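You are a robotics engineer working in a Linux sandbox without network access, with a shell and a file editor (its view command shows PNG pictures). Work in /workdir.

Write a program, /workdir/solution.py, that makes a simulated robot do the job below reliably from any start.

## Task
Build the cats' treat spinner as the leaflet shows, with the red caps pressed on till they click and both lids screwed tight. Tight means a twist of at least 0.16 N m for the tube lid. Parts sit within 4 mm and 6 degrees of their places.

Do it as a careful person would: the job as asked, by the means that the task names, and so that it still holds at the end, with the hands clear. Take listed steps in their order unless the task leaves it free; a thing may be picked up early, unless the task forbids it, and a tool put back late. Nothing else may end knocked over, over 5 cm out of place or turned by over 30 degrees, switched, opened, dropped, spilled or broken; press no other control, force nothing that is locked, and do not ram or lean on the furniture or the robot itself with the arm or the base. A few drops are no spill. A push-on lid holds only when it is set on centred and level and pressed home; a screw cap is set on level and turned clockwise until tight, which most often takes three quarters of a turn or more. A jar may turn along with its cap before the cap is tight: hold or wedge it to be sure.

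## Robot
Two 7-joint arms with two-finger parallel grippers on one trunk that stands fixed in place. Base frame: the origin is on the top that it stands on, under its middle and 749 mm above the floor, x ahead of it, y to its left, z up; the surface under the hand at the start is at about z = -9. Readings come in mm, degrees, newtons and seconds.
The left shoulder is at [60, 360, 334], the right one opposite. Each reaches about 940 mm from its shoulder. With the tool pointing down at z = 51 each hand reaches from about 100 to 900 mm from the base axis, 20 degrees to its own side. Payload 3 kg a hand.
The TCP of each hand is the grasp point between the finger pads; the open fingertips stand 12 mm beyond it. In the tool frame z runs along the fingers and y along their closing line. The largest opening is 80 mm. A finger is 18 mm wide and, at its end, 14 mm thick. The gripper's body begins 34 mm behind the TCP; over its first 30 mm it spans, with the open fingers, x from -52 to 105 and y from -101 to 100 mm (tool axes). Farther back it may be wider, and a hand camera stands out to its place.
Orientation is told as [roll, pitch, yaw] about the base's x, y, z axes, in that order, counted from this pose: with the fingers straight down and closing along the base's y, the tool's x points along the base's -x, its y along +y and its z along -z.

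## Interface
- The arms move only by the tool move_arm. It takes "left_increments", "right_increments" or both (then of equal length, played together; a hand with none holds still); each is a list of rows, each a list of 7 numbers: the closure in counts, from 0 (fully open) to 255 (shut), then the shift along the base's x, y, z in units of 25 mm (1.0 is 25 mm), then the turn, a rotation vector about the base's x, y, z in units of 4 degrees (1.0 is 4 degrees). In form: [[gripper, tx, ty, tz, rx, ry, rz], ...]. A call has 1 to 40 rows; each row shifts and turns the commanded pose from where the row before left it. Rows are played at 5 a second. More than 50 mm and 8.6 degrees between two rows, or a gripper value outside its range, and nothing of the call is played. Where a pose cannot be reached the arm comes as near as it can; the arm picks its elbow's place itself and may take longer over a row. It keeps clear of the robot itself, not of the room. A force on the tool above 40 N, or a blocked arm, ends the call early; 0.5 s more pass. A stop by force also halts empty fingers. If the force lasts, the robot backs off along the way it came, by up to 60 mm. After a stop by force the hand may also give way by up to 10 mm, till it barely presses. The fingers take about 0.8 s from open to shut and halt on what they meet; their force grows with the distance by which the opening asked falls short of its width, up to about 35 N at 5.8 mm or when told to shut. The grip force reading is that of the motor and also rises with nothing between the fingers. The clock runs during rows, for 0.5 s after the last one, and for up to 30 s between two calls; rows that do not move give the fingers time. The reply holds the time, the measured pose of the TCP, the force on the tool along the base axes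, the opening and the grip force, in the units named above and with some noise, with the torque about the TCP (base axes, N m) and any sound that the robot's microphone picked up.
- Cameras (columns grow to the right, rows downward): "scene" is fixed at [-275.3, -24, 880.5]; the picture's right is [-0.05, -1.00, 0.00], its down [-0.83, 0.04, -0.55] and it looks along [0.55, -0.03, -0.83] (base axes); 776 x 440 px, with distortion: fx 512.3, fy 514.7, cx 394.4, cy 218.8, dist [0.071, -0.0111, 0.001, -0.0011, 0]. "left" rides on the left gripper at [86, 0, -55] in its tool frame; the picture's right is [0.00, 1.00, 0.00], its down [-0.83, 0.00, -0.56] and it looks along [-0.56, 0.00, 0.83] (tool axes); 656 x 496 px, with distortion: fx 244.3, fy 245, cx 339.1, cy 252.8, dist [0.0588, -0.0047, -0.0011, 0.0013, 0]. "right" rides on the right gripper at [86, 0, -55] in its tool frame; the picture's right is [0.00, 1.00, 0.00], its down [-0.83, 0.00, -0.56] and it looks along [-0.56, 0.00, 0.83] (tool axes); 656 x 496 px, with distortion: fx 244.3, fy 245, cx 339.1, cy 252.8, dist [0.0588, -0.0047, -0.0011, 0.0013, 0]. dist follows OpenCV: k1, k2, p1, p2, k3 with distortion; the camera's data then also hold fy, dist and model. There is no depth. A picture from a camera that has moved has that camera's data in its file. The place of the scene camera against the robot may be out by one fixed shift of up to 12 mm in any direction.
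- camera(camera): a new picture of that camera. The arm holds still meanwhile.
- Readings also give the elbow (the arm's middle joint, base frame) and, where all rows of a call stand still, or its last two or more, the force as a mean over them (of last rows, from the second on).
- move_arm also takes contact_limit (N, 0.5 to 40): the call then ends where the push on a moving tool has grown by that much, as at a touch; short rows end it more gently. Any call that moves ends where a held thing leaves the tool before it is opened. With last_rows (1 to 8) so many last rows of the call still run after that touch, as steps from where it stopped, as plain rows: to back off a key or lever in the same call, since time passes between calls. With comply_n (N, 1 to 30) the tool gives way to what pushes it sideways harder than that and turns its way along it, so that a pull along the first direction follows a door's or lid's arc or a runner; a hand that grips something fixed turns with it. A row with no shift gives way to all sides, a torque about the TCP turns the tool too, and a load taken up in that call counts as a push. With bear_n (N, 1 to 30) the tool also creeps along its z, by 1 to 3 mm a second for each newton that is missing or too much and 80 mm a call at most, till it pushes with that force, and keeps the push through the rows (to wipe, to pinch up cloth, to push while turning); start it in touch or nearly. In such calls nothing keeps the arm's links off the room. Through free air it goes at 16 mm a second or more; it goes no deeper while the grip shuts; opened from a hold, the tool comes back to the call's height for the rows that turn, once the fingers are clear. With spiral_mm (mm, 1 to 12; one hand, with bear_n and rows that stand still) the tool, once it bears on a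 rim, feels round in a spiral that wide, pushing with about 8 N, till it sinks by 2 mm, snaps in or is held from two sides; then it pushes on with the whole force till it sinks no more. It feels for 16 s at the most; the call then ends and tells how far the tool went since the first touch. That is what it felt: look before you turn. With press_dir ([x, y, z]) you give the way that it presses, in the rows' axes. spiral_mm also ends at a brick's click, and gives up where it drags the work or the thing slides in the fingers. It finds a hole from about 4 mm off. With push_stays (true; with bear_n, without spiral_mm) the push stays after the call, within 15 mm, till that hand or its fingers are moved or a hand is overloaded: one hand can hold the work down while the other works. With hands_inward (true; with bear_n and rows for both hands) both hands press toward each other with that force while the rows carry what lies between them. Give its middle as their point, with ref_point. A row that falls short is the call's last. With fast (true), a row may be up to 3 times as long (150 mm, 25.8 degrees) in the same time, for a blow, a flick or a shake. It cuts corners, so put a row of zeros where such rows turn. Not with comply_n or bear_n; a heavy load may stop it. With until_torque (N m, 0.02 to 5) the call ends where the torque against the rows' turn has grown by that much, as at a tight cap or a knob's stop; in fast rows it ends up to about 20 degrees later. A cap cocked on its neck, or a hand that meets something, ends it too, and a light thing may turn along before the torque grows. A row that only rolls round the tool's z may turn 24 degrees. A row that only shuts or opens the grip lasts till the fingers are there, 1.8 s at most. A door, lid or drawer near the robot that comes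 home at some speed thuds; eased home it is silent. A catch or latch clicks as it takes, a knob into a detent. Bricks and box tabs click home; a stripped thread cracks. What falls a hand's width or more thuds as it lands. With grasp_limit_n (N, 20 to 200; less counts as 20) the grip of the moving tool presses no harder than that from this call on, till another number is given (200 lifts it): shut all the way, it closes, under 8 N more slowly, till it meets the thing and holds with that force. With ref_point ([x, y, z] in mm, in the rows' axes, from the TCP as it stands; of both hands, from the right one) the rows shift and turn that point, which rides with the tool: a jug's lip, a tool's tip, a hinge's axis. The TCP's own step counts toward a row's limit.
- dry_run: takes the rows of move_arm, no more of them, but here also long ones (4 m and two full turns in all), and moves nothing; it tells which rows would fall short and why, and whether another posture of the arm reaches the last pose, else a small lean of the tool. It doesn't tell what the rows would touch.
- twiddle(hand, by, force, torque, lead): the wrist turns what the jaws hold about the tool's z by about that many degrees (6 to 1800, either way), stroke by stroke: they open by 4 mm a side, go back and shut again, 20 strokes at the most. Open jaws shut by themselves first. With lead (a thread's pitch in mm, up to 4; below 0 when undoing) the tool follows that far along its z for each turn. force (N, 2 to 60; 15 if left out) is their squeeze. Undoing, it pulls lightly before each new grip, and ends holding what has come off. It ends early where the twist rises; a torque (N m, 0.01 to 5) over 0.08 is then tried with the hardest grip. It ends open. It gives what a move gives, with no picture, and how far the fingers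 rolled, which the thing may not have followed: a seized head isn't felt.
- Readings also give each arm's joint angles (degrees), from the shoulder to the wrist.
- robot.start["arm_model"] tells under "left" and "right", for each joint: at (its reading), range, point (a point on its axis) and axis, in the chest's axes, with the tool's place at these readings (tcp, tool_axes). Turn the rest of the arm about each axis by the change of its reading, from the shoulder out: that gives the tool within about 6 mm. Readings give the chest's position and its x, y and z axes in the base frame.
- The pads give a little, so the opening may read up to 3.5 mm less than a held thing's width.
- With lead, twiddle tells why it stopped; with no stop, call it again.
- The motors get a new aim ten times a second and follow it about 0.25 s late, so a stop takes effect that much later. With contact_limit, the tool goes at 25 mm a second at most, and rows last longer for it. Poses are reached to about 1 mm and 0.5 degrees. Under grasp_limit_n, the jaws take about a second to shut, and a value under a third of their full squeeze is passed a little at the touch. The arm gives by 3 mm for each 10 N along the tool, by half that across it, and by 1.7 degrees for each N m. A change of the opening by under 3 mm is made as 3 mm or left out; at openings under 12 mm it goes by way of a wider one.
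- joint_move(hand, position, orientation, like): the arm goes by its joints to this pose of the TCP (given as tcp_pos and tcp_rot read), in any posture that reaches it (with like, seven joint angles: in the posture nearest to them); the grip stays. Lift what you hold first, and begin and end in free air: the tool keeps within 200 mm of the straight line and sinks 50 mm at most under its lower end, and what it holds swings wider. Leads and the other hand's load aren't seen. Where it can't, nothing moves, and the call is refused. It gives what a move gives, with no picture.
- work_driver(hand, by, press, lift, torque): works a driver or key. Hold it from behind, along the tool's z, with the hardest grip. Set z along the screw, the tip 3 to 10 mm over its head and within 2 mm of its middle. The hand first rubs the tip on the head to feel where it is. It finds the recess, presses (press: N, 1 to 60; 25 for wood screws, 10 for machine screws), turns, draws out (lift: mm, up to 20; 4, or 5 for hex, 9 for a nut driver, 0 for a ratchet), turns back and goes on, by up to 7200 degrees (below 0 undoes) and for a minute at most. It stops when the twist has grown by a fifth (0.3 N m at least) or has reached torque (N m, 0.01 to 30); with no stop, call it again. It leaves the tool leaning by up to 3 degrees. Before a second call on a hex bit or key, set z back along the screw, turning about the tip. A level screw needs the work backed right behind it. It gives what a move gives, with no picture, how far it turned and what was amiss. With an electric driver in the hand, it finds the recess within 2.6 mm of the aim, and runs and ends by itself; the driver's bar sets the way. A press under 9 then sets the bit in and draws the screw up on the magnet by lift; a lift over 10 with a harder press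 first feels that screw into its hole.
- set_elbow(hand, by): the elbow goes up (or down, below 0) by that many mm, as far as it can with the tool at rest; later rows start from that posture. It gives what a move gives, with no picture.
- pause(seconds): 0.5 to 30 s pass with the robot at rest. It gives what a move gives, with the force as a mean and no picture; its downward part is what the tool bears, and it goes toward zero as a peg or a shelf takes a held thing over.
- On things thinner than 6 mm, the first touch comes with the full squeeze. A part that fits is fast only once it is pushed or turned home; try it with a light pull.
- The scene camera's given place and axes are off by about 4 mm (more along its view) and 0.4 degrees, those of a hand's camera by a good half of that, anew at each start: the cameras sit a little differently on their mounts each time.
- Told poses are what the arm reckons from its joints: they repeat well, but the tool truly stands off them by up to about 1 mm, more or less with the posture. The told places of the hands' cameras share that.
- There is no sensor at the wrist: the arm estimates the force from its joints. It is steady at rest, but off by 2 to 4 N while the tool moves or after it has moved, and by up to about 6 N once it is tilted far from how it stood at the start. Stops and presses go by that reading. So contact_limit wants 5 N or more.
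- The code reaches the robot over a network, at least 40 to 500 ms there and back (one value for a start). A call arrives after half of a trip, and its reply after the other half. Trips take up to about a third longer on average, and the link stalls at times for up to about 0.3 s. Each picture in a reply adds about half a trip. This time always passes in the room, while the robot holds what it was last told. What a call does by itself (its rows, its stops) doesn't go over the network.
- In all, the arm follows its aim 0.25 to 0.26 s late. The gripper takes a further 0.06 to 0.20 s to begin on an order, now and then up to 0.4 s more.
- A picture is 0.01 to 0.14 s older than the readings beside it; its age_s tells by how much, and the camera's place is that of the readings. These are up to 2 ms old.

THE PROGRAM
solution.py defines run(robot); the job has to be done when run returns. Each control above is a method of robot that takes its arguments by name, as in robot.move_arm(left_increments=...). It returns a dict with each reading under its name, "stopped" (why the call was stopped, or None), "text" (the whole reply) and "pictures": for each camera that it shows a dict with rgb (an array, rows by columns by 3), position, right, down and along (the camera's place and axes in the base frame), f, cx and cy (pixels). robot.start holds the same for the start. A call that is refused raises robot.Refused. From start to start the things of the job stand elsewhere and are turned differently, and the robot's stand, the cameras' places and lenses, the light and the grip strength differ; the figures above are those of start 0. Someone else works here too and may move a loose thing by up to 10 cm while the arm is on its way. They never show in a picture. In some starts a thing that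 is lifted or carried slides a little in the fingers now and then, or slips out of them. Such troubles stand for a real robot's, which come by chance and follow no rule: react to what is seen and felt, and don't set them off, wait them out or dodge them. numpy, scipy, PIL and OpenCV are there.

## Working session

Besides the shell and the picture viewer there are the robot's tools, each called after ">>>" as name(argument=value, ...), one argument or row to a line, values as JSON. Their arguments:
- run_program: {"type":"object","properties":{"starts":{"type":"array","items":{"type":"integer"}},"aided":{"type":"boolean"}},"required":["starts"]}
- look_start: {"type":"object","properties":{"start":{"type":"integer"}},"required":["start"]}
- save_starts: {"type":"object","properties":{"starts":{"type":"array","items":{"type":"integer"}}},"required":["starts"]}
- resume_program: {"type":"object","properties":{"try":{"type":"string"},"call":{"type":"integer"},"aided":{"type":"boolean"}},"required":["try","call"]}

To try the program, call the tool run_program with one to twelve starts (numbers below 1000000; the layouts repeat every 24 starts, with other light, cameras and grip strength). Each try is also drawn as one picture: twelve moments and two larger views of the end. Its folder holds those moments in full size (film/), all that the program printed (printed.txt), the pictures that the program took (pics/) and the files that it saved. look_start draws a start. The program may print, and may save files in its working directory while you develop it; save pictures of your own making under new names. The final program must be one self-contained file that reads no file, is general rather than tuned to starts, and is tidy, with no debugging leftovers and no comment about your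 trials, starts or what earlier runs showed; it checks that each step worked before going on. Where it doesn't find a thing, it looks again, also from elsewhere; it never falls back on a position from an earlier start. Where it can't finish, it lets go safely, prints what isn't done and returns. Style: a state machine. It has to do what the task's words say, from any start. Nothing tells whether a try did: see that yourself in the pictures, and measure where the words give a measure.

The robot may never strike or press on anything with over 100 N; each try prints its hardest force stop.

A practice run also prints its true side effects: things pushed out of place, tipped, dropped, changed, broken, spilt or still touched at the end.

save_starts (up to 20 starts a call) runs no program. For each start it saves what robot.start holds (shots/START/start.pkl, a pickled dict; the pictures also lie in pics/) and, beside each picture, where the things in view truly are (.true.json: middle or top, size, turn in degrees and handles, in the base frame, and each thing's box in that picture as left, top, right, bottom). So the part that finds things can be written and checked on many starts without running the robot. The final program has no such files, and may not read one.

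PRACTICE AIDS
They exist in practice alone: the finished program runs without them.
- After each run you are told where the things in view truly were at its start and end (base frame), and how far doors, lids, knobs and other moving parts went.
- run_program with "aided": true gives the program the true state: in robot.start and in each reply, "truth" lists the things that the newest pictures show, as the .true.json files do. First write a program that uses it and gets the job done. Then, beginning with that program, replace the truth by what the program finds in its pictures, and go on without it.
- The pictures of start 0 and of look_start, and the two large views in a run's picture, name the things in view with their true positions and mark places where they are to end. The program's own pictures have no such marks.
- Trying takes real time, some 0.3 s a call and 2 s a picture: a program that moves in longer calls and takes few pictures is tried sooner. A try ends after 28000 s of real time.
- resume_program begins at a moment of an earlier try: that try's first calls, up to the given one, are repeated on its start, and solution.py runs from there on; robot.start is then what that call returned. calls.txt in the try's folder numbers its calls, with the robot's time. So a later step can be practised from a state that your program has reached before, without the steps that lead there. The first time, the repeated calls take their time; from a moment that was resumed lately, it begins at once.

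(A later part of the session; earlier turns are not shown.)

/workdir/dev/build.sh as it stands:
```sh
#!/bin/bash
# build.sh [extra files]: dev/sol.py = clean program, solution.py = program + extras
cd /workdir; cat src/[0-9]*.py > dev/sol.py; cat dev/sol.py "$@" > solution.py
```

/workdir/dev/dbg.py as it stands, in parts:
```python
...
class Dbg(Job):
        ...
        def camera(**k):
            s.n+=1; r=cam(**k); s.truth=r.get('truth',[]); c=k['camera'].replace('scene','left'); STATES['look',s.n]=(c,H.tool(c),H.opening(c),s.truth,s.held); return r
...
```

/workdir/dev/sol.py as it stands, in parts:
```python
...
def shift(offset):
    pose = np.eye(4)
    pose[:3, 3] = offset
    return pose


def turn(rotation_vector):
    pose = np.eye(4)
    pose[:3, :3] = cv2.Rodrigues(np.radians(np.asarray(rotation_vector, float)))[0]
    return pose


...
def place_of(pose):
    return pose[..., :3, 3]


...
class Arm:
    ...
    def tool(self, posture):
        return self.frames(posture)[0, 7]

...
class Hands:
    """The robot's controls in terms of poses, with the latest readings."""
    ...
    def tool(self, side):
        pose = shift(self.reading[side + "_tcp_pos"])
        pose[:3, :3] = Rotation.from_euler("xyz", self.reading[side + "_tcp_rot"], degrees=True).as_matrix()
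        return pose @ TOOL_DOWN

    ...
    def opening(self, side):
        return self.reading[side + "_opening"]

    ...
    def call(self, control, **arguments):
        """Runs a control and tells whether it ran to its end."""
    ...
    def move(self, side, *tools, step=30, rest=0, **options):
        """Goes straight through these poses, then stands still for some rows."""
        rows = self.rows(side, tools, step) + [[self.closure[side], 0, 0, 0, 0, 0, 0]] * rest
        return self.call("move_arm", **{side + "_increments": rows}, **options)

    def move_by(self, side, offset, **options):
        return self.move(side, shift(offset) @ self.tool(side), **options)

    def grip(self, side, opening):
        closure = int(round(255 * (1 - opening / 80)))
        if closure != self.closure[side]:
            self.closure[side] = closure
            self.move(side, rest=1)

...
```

View /workdir/dev/a.png

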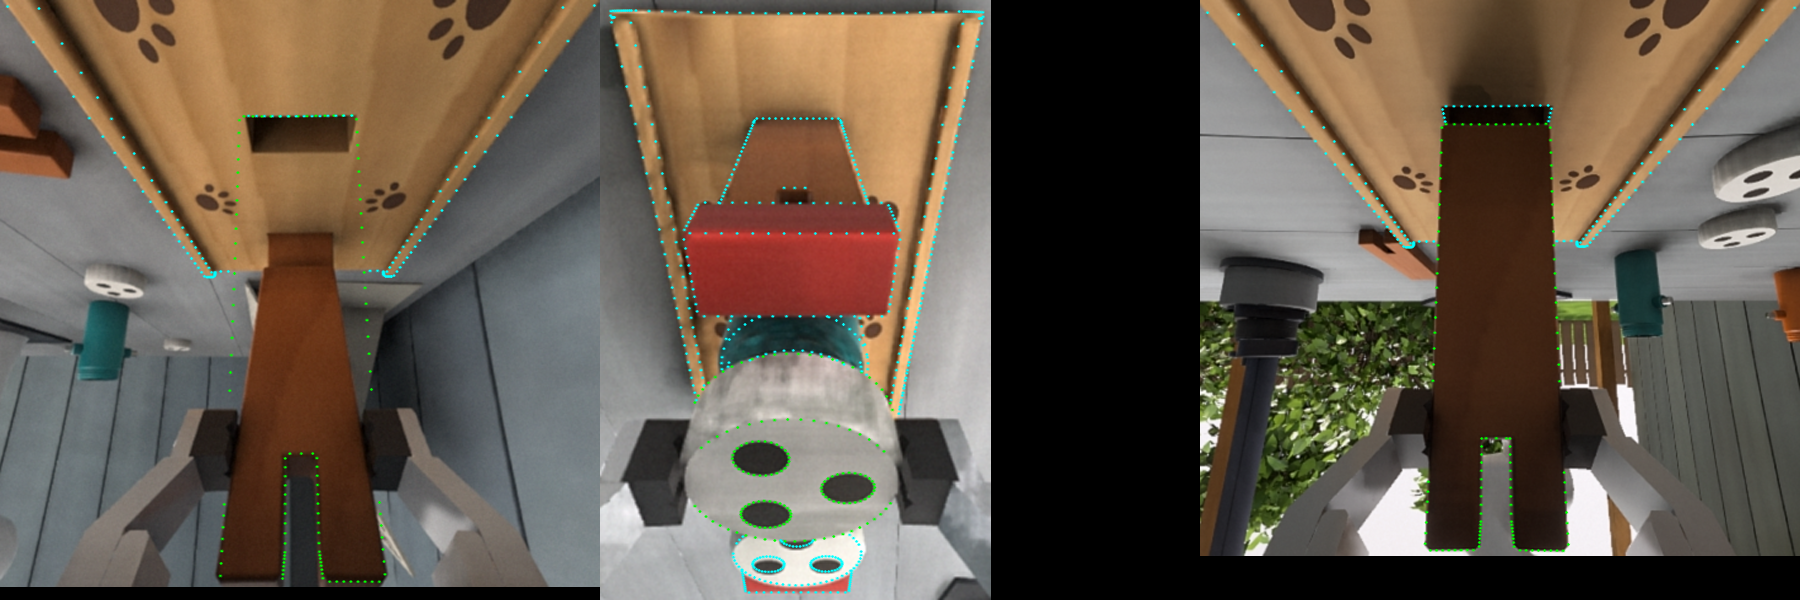

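```bash
cd /workdir && cat > dev/x1.py <<'E'

def run(robot):
    H=Hands(robot); s='right'; H.closure[s]=255; np.set_printoptions(precision=1,suppress=True)
    def t(name):
        r=robot.camera(camera=s)
        print(name,place_of(H.tool(s)),H.opening(s),H.reading[s+'_wrist_force'],[(x['name'][-4:],x['centre'],x['tilt']) for x in r['truth'] if x['name'] in('treat tube','tube lid') and x['centre'][1]<-170],str(H.reading.get('stopped'))[:30])
    t('start')
    H.move_by(s,(.1,-.3,-11.4),step=1.7,contact_limit=7); t('down')
    H.grip(s,61.8); t('open')
    H.move(s,shift((-.4,1.8,153.8-H.tool(s)[2,3]))@H.tool(s)@turn(-26.8*Z)); t('turned')
    H.call('twiddle',hand=s,by=54,force=30,torque=.3,lead=3); t('tw')
E
dev/build.sh dev/x1.py; for k in lid upright tube cap; do echo $k; for d in runs/03[134]*; do awk -v k=$k '/CHOOSE|REPLAN/{c=($5==k)} c&&/ held /{match($0,/ag \[.[0-9.]*/); printf "%s\n",substr($0,RSTART+5,4)}' $d/log.txt; done | sort | awk '{a[NR]=$1} END{for(i=1;i<=14;i++)printf "%s ",a[i]; print "... median",a[int(NR/2)],NR}'; done; for d in runs/03[0134]*; do grep -B1 "twiddle" $d/log.txt | grep move_arm | sed 's/.* h \([-0-9.]*\) \[\(.\?\).*/\1\2/'; done | sort -n | tr '\n' ' '
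```

```text
lid
0.66 0.69 0.74 0.76 0.79 0.81 0.81 0.81 0.82 0.82 0.82 0.82 0.82 0.82 ... median 0.90 66
upright
408 #123 #140 #173 #198 #205 #48 #49 #49 #51 #63 #73 #77 #96 ... median 0.87 148
tube
289 296 #165 #169 #352 0.66 0.66 0.66 0.69 0.70 0.70 0.70 0.70 0.71 ... median 0.77 82
cap
#212 #223 #223 #244 #250 #251 #265 #278 #299 0.76 0.79 0.81 0.82 0.83 ... median 0.95 128
-0.5] -0.5] -0.4] -0.3] -0.2' -0.2] -0.1] -0.1]     #447 move_arm [ 291.3 -146.6  154.9] F [1.8 0.3 0.7] o 66.0  [] -0.0] -0.0] 0.1] 0.1] 0.1] 0.1] 0.2' 0.2] 0.2] 0.2] 0.2] 0.2] 0.3] 0.3] 0.4] 0.5" 0.5] 0.6] 0.7] 0.9] 2.4" 3.0" 3.5" 3.9" 
```

>>> resume_program(
  try="034_start113",
  call=388,
  aided=true,
)

```text
start 113: the program ran to its end; ended at 822 s after 9 calls; force stops 0; side effects: none; picture: runs/035_start113/film.png
truly, at the start (base frame, mm): spinner board middle [410.0, -163.0, 10.0], turned 98.0 degrees; slotted upright middle [174.0, 188.0, 2.0], turned 10.0 degrees; slotted upright middle [260.0, 119.0, 2.0], turned 27.0 degrees; slotted upright middle [350.0, 15.0, 2.0], turned 24.0 degrees; treat tube middle [308.0, -423.0, 41.0], turned 109.0 degrees; treat tube middle [405.0, -479.0, 41.0], turned 14.0 degrees; end cap middle [455.0, 63.0, 2.0], turned 108.0 degrees; end cap middle [194.0, -108.0, 2.0], turned 29.0 degrees; end cap middle [601.0, 167.0, 2.0], turned 135.0 degrees; tube lid middle [489.0, -386.0, 2.0], turned -143.0 degrees; tube lid middle [501.0, -623.0, 2.0], turned 152.0 degrees; leaflet middle [701.0, -342.0, 127.0], turned -88.0 degrees
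truly, at the end (base frame, mm): spinner board middle [410.0, -163.0, 10.0], turned 98.0 degrees; slotted upright middle [410.0, -163.0, 68.0], turned 98.0 degrees; slotted upright middle [399.0, -86.0, 68.0], turned -82.0 degrees; slotted upright middle [420.0, -240.0, 68.0], turned 98.0 degrees; treat tube middle [415.0, -202.0, 99.0], turned -82.0 degrees; treat tube middle [404.0, -124.0, 99.0], turned 98.0 degrees; end cap middle [420.0, -240.0, 136.0], turned 98.0 degrees; end cap middle [399.0, -86.0, 136.0], turned 98.0 degrees; end cap middle [410.0, -163.0, 136.0], turned 98.0 degrees; tube lid middle [415.0, -202.0, 147.0], turned 138.0 degrees; tube lid middle [405.0, -124.0, 143.0], turned 39.0 degrees; leaflet middle [701.0, -342.0, 127.0], turned -88.0 degrees
start [ 415.7 -203.7  165.8] 49.8 [-0.4, 0.0, -0.7] [('tube', [415.0, -202.0, 99.0], 1), (' lid', [415.0, -203.0, 159.0], 0)] None
down [ 415.8 -203.4  154.9] 49.8 [1.7, -0.5, -1.3] [('tube', [415.0, -203.0, 100.0], 0), (' lid', [416.0, -203.0, 148.0], 0)] None
open [ 415.9 -203.4  155.1] 61.6 [1.6, -0.6, -0.3] [('tube', [415.0, -203.0, 99.0], 0), (' lid', [415.0, -203.0, 148.0], 0)] None
turned [ 415.1 -201.6  154. ] 61.6 [-0.2, 0.2, -1.4] [('tube', [415.0, -203.0, 99.0], 0), (' lid', [415.0, -203.0, 148.0], 0)] None
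tw [ 415.9 -201.8  153.6] 74.5 [-1.5, -1.3, -0.5] [('tube', [415.0, -202.0, 99.0], 0), (' lid', [415.0, -202.0, 147.0], 0)] None
```

```bash
cd /workdir && wc -l src/*.py
```

```text
   135 src/10_geometry.py
   131 src/20_parts.py
   257 src/30_arm.py
   184 src/40_vision.py
   132 src/50_finding.py
    84 src/52_fallen.py
   206 src/55_bench.py
    94 src/60_hands.py
    54 src/65_eyes.py
   366 src/70_planning.py
   459 src/80_job.py
  2102 total
```

```bash
cd /workdir && cat src/80_job.py
```

```text
# ---------------------------------------------------------------- the job

# Poses (position, yaw, pitch) from which the hands' cameras cover the table between them.
LOOKOUTS = {"right": [((350, -330, 430), -15, 10), ((380, -520, 430), -50, 20),
                      ((380, -150, 430), 50, 20), ((270, -110, 400), 110, 25)],
            "left": [((350, 170, 440), 35, 15), ((380, 60, 430), -30, 10), ((250, 110, 400), -110, 25)]}
MOST_SETBACKS = 20
MOST_MOVES = 60
LID_TORQUE = 0.3
LID_PITCH = 3
STEP_NAMES = {"upright": "uprights set in the board", "tube": "tubes hung in the slots",
              "cap": "caps clicked on", "lid": "lids screwed tight"}


class State(Enum):
    SURVEY = auto()
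    SEARCH = auto()
    CHOOSE = auto()
    APPROACH = auto()
    DRAW = auto()
    GRASP = auto()
    CARRY = auto()
    HAND_OVER = auto()
    REPLAN = auto()
    LAY_DOWN = auto()
    LOCATE = auto()
    ALIGN = auto()
    INSERT = auto()
    PRESS = auto()
    SCREW = auto()
    CHECK = auto()
    RECOVER = auto()
    FINISH = auto()
    DONE = auto()


class Job:
    """The state machine. Each state is the method of its name, which returns the next state.

    side is the hand at work, move what it is doing, and held the pose of the part in its tool frame.
    """

    def __init__(self, robot):
        self.hands, self.bench = Hands(robot), Bench()
        self.eyes = Eyes(self.hands, self.bench)
        self.side, self.move, self.held = "right", None, None
        self.views, self.lost_at = [], []
        self.setbacks, self.setbacks_at_grasp, self.moves, self.tries = [], 0, 0, 0
        self.aim, self.failures = None, []
        self.random = np.random.default_rng(0)

    def run(self):
        state = State.SURVEY
        while state is not State.DONE:
            state = self.step(state)

    def step(self, state):
        try:
            return getattr(self, state.name.lower())()
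        except Setback as setback:
            self.setbacks.append(str(setback))
            if self.aim is not None:
                self.failures.append((20 if isinstance(setback, OutOfReach) else 1, *self.aim))
            return State.RECOVER

    # ---- helpers

    def tool(self):
        return self.hands.tool(self.side)

    def exhausted(self):
        return len(self.setbacks) >= MOST_SETBACKS or self.moves >= MOST_MOVES

    def planner(self):
        return Planner(self.bench, self.hands.arms, self.failures)

    def goal(self):
        """Where the part of the present move is to go."""
        move = self.move
        if move.seat is None:
            return move.goal
        return self.bench.board.pose @ SEATS[move.part.kind][move.seat] @ move.goal

    def tool_at_part(self):
        return self.move.part.pose @ self.move.pick.slew @ self.move.pick.tool

    def tool_over_goal(self, height=0):
        return shift(height * Z) @ self.goal() @ inv(self.held)

    def height_over_goal(self):
        return (place_of(self.tool() @ self.held) - place_of(self.goal()))[2]

    def room(self, side, solids, load=None):
        other = OTHER[side]
        other_balls = self.hands.arms[other].balls(self.hands.posture(other))[0][0]
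        return Room(self.hands.arms[side], solids, other_balls, self.hands.opening(side), load)

    def postures_along(self, side, tools, *without):
        """A few different postures in which the arm can go through these poses, the best first."""
        self.aim = side, tools[-1]
        postures, costs = self.room(side, self.bench.obstacles(*without)).postures_along(tools)
        chosen = []
        for posture in postures[np.argsort(costs + norm(postures - self.hands.posture(side), axis=1) / 200)]:
            if all(np.abs(posture - other).max() > 15 for other in chosen):
                chosen.append(posture)
        return chosen[:4]

    def travel(self, side, postures):
        """Goes to the first of these postures to which there is a clear way."""
        solids = self.bench.obstacles(floor=TRAVEL_HEIGHT) + placed(self.hands.tool(OTHER[side]), HAND_BULK)
        if self.held is None:
            room = self.room(side, solids)
        elif side == self.side:
            room = self.room(side, solids, load_balls(self.move.part.kind, self.held))
        else:
            room = self.room(side, solids + placed(self.tool() @ self.held, SHAPES[self.move.part.kind].solids))
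        for posture in postures * 2:
            way = room.way(self.hands.posture(side), posture, self.random)
            if way is None:
                continue
            try:
                if not all(self.hands.swing(side, leg) for leg in way[1:]):
                    raise Setback(f"the {side} arm was stopped on its way")
                return
            except OutOfReach:
                room.way_gap += 8
        raise OutOfReach(f"the {side} arm finds no way")

    def park(self, side):
        if np.abs(self.hands.posture(side) - PARKED).max() > 15:
            self.travel(side, [PARKED])

    def use(self, side):
        self.park(OTHER[side])
        self.side = side

    def go(self, *tools, side=None, **options):
        side = side or self.side
        if not self.hands.move(side, *tools, **options):
            raise Setback(f"a move ended early: {self.hands.reading['stopped']}")
        if self.hands.fell_short() and not near(self.hands.tool(side), tools[-1], 4, 3):
            raise OutOfReach("a move fell short")

    def holds(self):
        return self.held is not None and self.hands.opening(self.side) > 10

    def check_hold(self):
        if abs(self.hands.opening(self.side) - self.move.pick.width) > 6:
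            raise Setback(f"the {self.move.part.kind} is not held as it should be")

    def let_go(self):
        self.move.part.pose, self.held = self.tool() @ self.held, None
        self.hands.grip(self.side, self.hands.opening(self.side) + 12)

    def measure(self):
        """Takes a picture to see how the part sits in the hand, and where the board is."""
        kind, bench = self.move.part.kind, self.bench
        view = self.eyes.look(self.side)
        self.check_hold()
        fit = fit_in_hand(view, kind, self.tool(), self.held, bench.solids())
        if fit.agreement >= 0.45:
            self.held = inv(self.tool()) @ fit.pose
        elif self.move.seat is not None or self.move.take is not None:
            raise Setback(f"the {kind} does not sit in the hand as it should")
        view = view.without(placed(fit.pose, SHAPES[kind].solids))
        if self.move.seat is not None and not bench.track_board(view, place_of(self.goal())):
            bench.find([view], [bench.board])
            raise Setback("the board is not where it was")

    def look_round(self):
        """Views of the whole table; from somewhat different places each time after the first."""
        hands, views, spread = self.hands, [], np.array([30, 30, 15, 0, 0, 20]) * bool(self.views)
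        for side, lookouts in LOOKOUTS.items():
            self.use(side)
            hands.grip(side, 80)
            shots = []
            for position, yaw, pitch in lookouts:
                change = nudge(shift(position), self.random.uniform(-1, 1, 6) * spread)
                with suppress(OutOfReach):
                    self.travel(side, self.postures_along(side, [change @ tool_at(position, yaw, pitch)]))
                    shots.append(self.eyes.shoot(side))
            if shots and side not in self.eyes.corrections:
                self.eyes.calibrate(side, shots)
            views += [self.eyes.view(side, *shot) for shot in shots]
        if not views:
            raise Setback("the table cannot be looked over")
        return views

    def look_at(self, spot):
        """Close views of a spot from as many sides as the hands can get to."""
        views = {}
        for side in (self.side, OTHER[self.side]):
            for yaw, (height, aside) in itertools.product(range(-150, 180, 60), ((125, 50), (205, 20), (230, 150))):
                tool = tool_at(spot + height * Z, yaw) @ shift(aside * X)
                if yaw not in views and self.planner().reach_cost(
                        side, self.bench.obstacles(), 80, [tool, shift(-20 * Z) @ tool]) < 8:
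                    self.use(side)
                    self.hands.grip(side, 80)
                    with suppress(OutOfReach):
                        self.travel(side, self.postures_along(side, [tool]))
                        views[yaw] = self.eyes.look(side)
        return list(views.values())

    # ---- states

    def survey(self):
        hands, bench = self.hands, self.bench
        for side in SIDES:
            x, _, z = place_of(hands.tool(side))
            if z < 380 and bench.wall is None:
                hands.move_by(side, (np.clip(430 - x, -120, 0), 0, 420 - z))
        self.views = self.look_round()
        bench.review(self.views)
        bench.find(self.views, [thing for thing in bench.missing() if not self.moves or thing not in bench.parts])
        bench.wall = bench.wall or TopView(self.views, bench.table, *WHOLE_TABLE, 6).wall()
        if bench.board.pose is None or bench.leaflet.pose is None or bench.wall is None:
            raise Setback("the board or what stands round it is not found")
        return State.SEARCH

    def search(self):
        bench = self.bench
        for part in bench.missing():
            for spot in [*itertools.islice(bench.likely_spots(self.views, part), 3), *self.lost_at]:
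                bench.find_fallen(self.views, self.look_at(spot), part, spot)
                if part.pose is not None:
                    break
        if bench.missing():
            raise Setback(f"one {bench.missing()[0].kind} is not found")
        return State.CHOOSE

    def choose(self):
        bench = self.bench
        if self.exhausted():
            return State.FINISH
        if bench.missing():
            return State.SURVEY
        for part in bench.loose():
            if part.kind in ("upright", "tube") and bench.seat_under(part) is not None:
                bench.fit(part, bench.seat_under(part), part.pose)
        if bench.due() is None:
            return State.FINISH
        self.begin(self.planner().best_move(bench.due()))
        return State.APPROACH

    def begin(self, move):
        if move.cost == np.inf:
            raise Setback(f"there is no way to move the next {self.bench.due()}")
        self.move, self.moves, self.tries, self.hands.sounds = move, self.moves + 1, 0, ""

    def approach(self):
        move, part = self.move, self.move.part
        planned = way_down(self.tool_at_part(), move.pick.way)
        self.use(move.pick.side)
        self.hands.grip(self.side, move.pick.opening)
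        self.travel(self.side, self.postures_along(self.side, planned, part))
        for closer in (False, True):
            if closer:
                self.go(shift(move.pick.way[1]) @ self.tool_at_part(), step=15)
            self.bench.track_loose(self.eyes.look(self.side), part)
            if part.pose is None or not near(self.tool_at_part(), planned[-1], 8, 8):
                self.go(planned[0])
                return State.CHOOSE
        return State.GRASP if move.pick.width else State.DRAW

    def draw(self):
        move, part, tool = self.move, self.move.part, self.tool_at_part()
        self.go(shift(8 * Z) @ tool, step=5, contact_limit=10)
        self.hands.move(self.side, shift(-15 * Z) @ tool, step=1.5, contact_limit=6)
        self.go(shift((place_of(move.goal) - place_of(part.pose)) * (1, 1, 0)) @ self.tool(),
                step=5, bear_n=6, press_dir=[0, 0, -1])
        part.pose = move.goal
        self.go(*way_down(shift((tool[2, 3] - self.tool()[2, 3]) * Z) @ self.tool(), move.pick.way)[-2::-1], step=15)
        return State.LOCATE

    def grasp(self):
        move, part = self.move, self.move.part
        tools = way_down(self.tool_at_part(), move.pick.way)
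        seated = move.seat is not None and move.seat == self.bench.seat_under(part)
        self.hands.move(self.side, *tools[1:], step=5, contact_limit=10)
        if not near(self.tool(), tools[-1], 2.5, 2):
            raise Setback(f"the fingers met something beside the {part.kind}")
        if seated and part.kind == "lid":
            return State.SCREW
        self.hands.grip(self.side, 0)
        if abs(self.hands.opening(self.side) - move.pick.width) > 6:
            self.hands.grip(self.side, move.pick.opening)
            raise Setback(f"the fingers do not get hold of the {part.kind}")
        self.held, part.pose = inv(self.tool()) @ part.pose @ move.pick.slew, None
        self.setbacks_at_grasp = len(self.setbacks)
        if seated:
            return State.PRESS
        self.go(*tools[-2::-1], step=15)
        self.check_hold()
        return State.CARRY

    def carry(self):
        move = self.move
        if move.seat is not None:
            then, tools = State.ALIGN, way_in(move.part.kind, self.goal(), inv(self.held), self.bench.board.pose)
        elif move.take is not None:
            then, tools = State.HAND_OVER, way_ahead(self.tool_over_goal())
        else:
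            then, tools = State.LAY_DOWN, way_down(self.tool_over_goal())
        self.travel(self.side, self.postures_along(self.side, tools))
        planned = self.held
        self.measure()
        return then if near(inv(self.held), inv(planned), 6, 8) or self.exhausted() else State.REPLAN

    def hand_over(self):
        hands, giver, take = self.hands, self.side, self.move.take
        self.go(self.tool_over_goal())
        hands.grip(take.side, take.opening)
        self.travel(take.side, self.postures_along(take.side, way_ahead(self.goal() @ take.tool)))
        self.measure()
        pose = self.tool() @ self.held
        self.go(*way_ahead(pose @ take.tool), side=take.side, step=5, contact_limit=10)
        hands.grip(take.side, 0)
        if abs(hands.opening(take.side) - take.width) > 6:
            raise Setback(f"the {take.side} hand does not get hold of the {self.move.part.kind}")
        hands.grip(giver, self.move.pick.width + 12)
        self.side, self.held, self.move = take.side, inv(hands.tool(take.side)) @ pose, self.move._replace(pick=take)
        self.go(way_ahead(hands.tool(giver))[0], side=giver, step=15)
        self.check_hold()
        return State.REPLAN

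    def replan(self):
        move = self.move
        self.park(OTHER[self.side])
        pick = move.pick._replace(cost=0, tool=inv(self.held), width=self.hands.opening(self.side))
        may_fit = (move.part.kind == self.bench.due() and not self.exhausted()
                   and len(self.setbacks) < self.setbacks_at_grasp + 2)
        self.begin(self.planner().move_from_hand(move.part, pick, may_fit))
        return State.CARRY

    def lay_down(self):
        self.go(self.tool_over_goal(HOVER), step=15)
        if self.hands.move(self.side, self.tool_over_goal(10), step=5, contact_limit=8):
            self.hands.move(self.side, self.tool_over_goal(-0.5), step=2, contact_limit=7)
        self.check_hold()
        self.let_go()
        self.go(shift(LIFT * Z) @ self.tool())
        if len(self.setbacks) > self.setbacks_at_grasp and not self.exhausted():
            return State.SURVEY
        return State.LOCATE

    def locate(self):
        """Sees where a part has come to rest, unless it was left in its proper lie."""
        bench, part = self.bench, self.move.part
        if not bench.lies_as_usual(part):
            spot, part.pose = place_of(part.pose), None
            bench.find_fallen([], self.look_at(spot), part, spot)
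        return State.CHOOSE

    def align(self):
        height = ENTRY[self.move.part.kind] + 7
        self.hands.move(self.side, self.tool_over_goal(self.height_over_goal()))
        for _ in range(3):
            self.go(self.tool_over_goal(height), step=5, contact_limit=9)
            self.measure()
            if near(self.tool(), self.tool_over_goal(height), 1.5, 1):
                break
        return State.INSERT

    def insert(self):
        hands, kind = self.hands, self.move.part.kind
        self.go(self.tool_over_goal(ENTRY[kind] + 3), step=2)
        hands.move(self.side, self.tool_over_goal(ENTRY[kind] + 1), self.tool_over_goal(-1), step=2, contact_limit=7)
        if self.height_over_goal() > 4:
            self.check_hold()
            hands.move(self.side, rest=10, bear_n=10, spiral_mm=3, press_dir=[0, 0, -1])
        self.check_hold()
        if self.height_over_goal() > 4 and "snap" not in hands.sounds:
            self.tries += 1
            if self.tries > 2:
                raise Setback(f"the {kind} does not go in")
            return State.ALIGN
        if kind == "cap":
            return State.PRESS
        self.let_go()
        return State.SCREW if kind == "lid" else State.CHECK

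    def press(self):
        for depth in (5, 3, 2, 1):
            if "snap" not in self.hands.sounds:
                self.hands.move_by(self.side, -depth * Z, step=1)
        if "snap" not in self.hands.sounds:
            raise Setback("the cap does not click")
        self.let_go()
        return State.CHECK

    def stroke(self, by, torque):
        """Turns the lid with the fingers between the caps; tells how far it went and whether it is tight."""
        hands = self.hands
        middle = nearest_in_turn(screwing_poses(self.goal(), self.bench.board.pose), self.tool())
        self.go(middle @ turn(-by / 2 * Z))
        hands.call("twiddle", hand=self.side, by=by, force=30, torque=torque, lead=LID_PITCH)
        stopped = hands.reading["stopped"]
        if stopped and "rose" not in stopped:
            raise Setback(f"the lid cannot be turned: {stopped}")
        return hands.reading["fingers rolled"], bool(stopped)

    def screw(self):
        for _ in range(30):
            if self.stroke(STROKE, LID_TORQUE)[1]:
                rolled, tight = self.stroke(STROKE, 1.2 * LID_TORQUE)
                if tight and rolled < 35:
                    return State.CHECK
        raise Setback("the lid does not get tight")

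    def check(self):
        part, seat = self.move.part, self.goal()
        goal = seat @ shift(-LID_TRAVEL * Z) if part.kind == "lid" else seat
        self.go(shift(60 * Z) @ self.tool(), step=15)
        view = self.eyes.look(self.side)
        fit = max((seek_edges([view], SHAPES[part.kind], goal @ turn(angle * Z), goal, (2, 2, 3, 2, 1, 8),
                              self.bench.solids(part)) for angle in range(0, 120 if part.kind == "lid" else 1, 15)),
                  key=lambda fit: fit.agreement)
        seen_home = (fit.agreement > 0.5 and sits_at(part.kind, fit.pose, seat)
                     and place_of(fit.pose)[2] < place_of(goal)[2] + 2.5)
        if not seen_home and "snap" not in self.hands.sounds:
            part.pose = None
            raise Setback(f"the {part.kind} is not seen in its seat")
        self.bench.fit(part, self.move.seat, fit.pose if part.kind == "lid" else goal)
        self.go(shift(40 * Z) @ self.tool())
        return State.CHOOSE

    def recover(self):
        """Gets the hands away from each other and from the work."""
        hands, other = self.hands, OTHER[self.side]
        with suppress(Setback):
            if norm(place_of(self.tool()) - place_of(hands.tool(other))) < 70:
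                hands.grip(other, 66)
                hands.move(other, way_ahead(hands.tool(other))[0], step=15)
            hands.move_by(self.side, np.clip(280 - place_of(self.tool())[2], 10, 130) * Z, step=10)
        if self.held is not None and not self.holds():
            self.held, self.lost_at = None, [np.array([*place_of(self.tool())[:2], self.bench.table + 40])]
        if self.held is None:
            return State.FINISH if self.exhausted() else State.SURVEY
        return State.REPLAN if len(self.setbacks) < self.setbacks_at_grasp + 6 else State.FINISH

    def finish(self):
        with suppress(Setback):
            if self.holds():
                self.hands.move_by(self.side, (self.bench.table + 14 - place_of(self.tool())[2]) * Z, contact_limit=7)
                self.let_go()
                self.hands.move_by(self.side, LIFT * Z)
        for side in (self.side, OTHER[self.side]):
            with suppress(Setback):
                self.park(side)
        for kind, name in STEP_NAMES.items():
            if self.bench.open_seats(kind):
                print(f"Not done: {len(self.bench.open_seats(kind))} of the {len(SEATS[kind])} {name}.")
        if self.bench.due() is not None and self.setbacks:
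            print(f"The last setback: {self.setbacks[-1]}.")
        return State.DONE


def run(robot):
    Job(robot).run()
```

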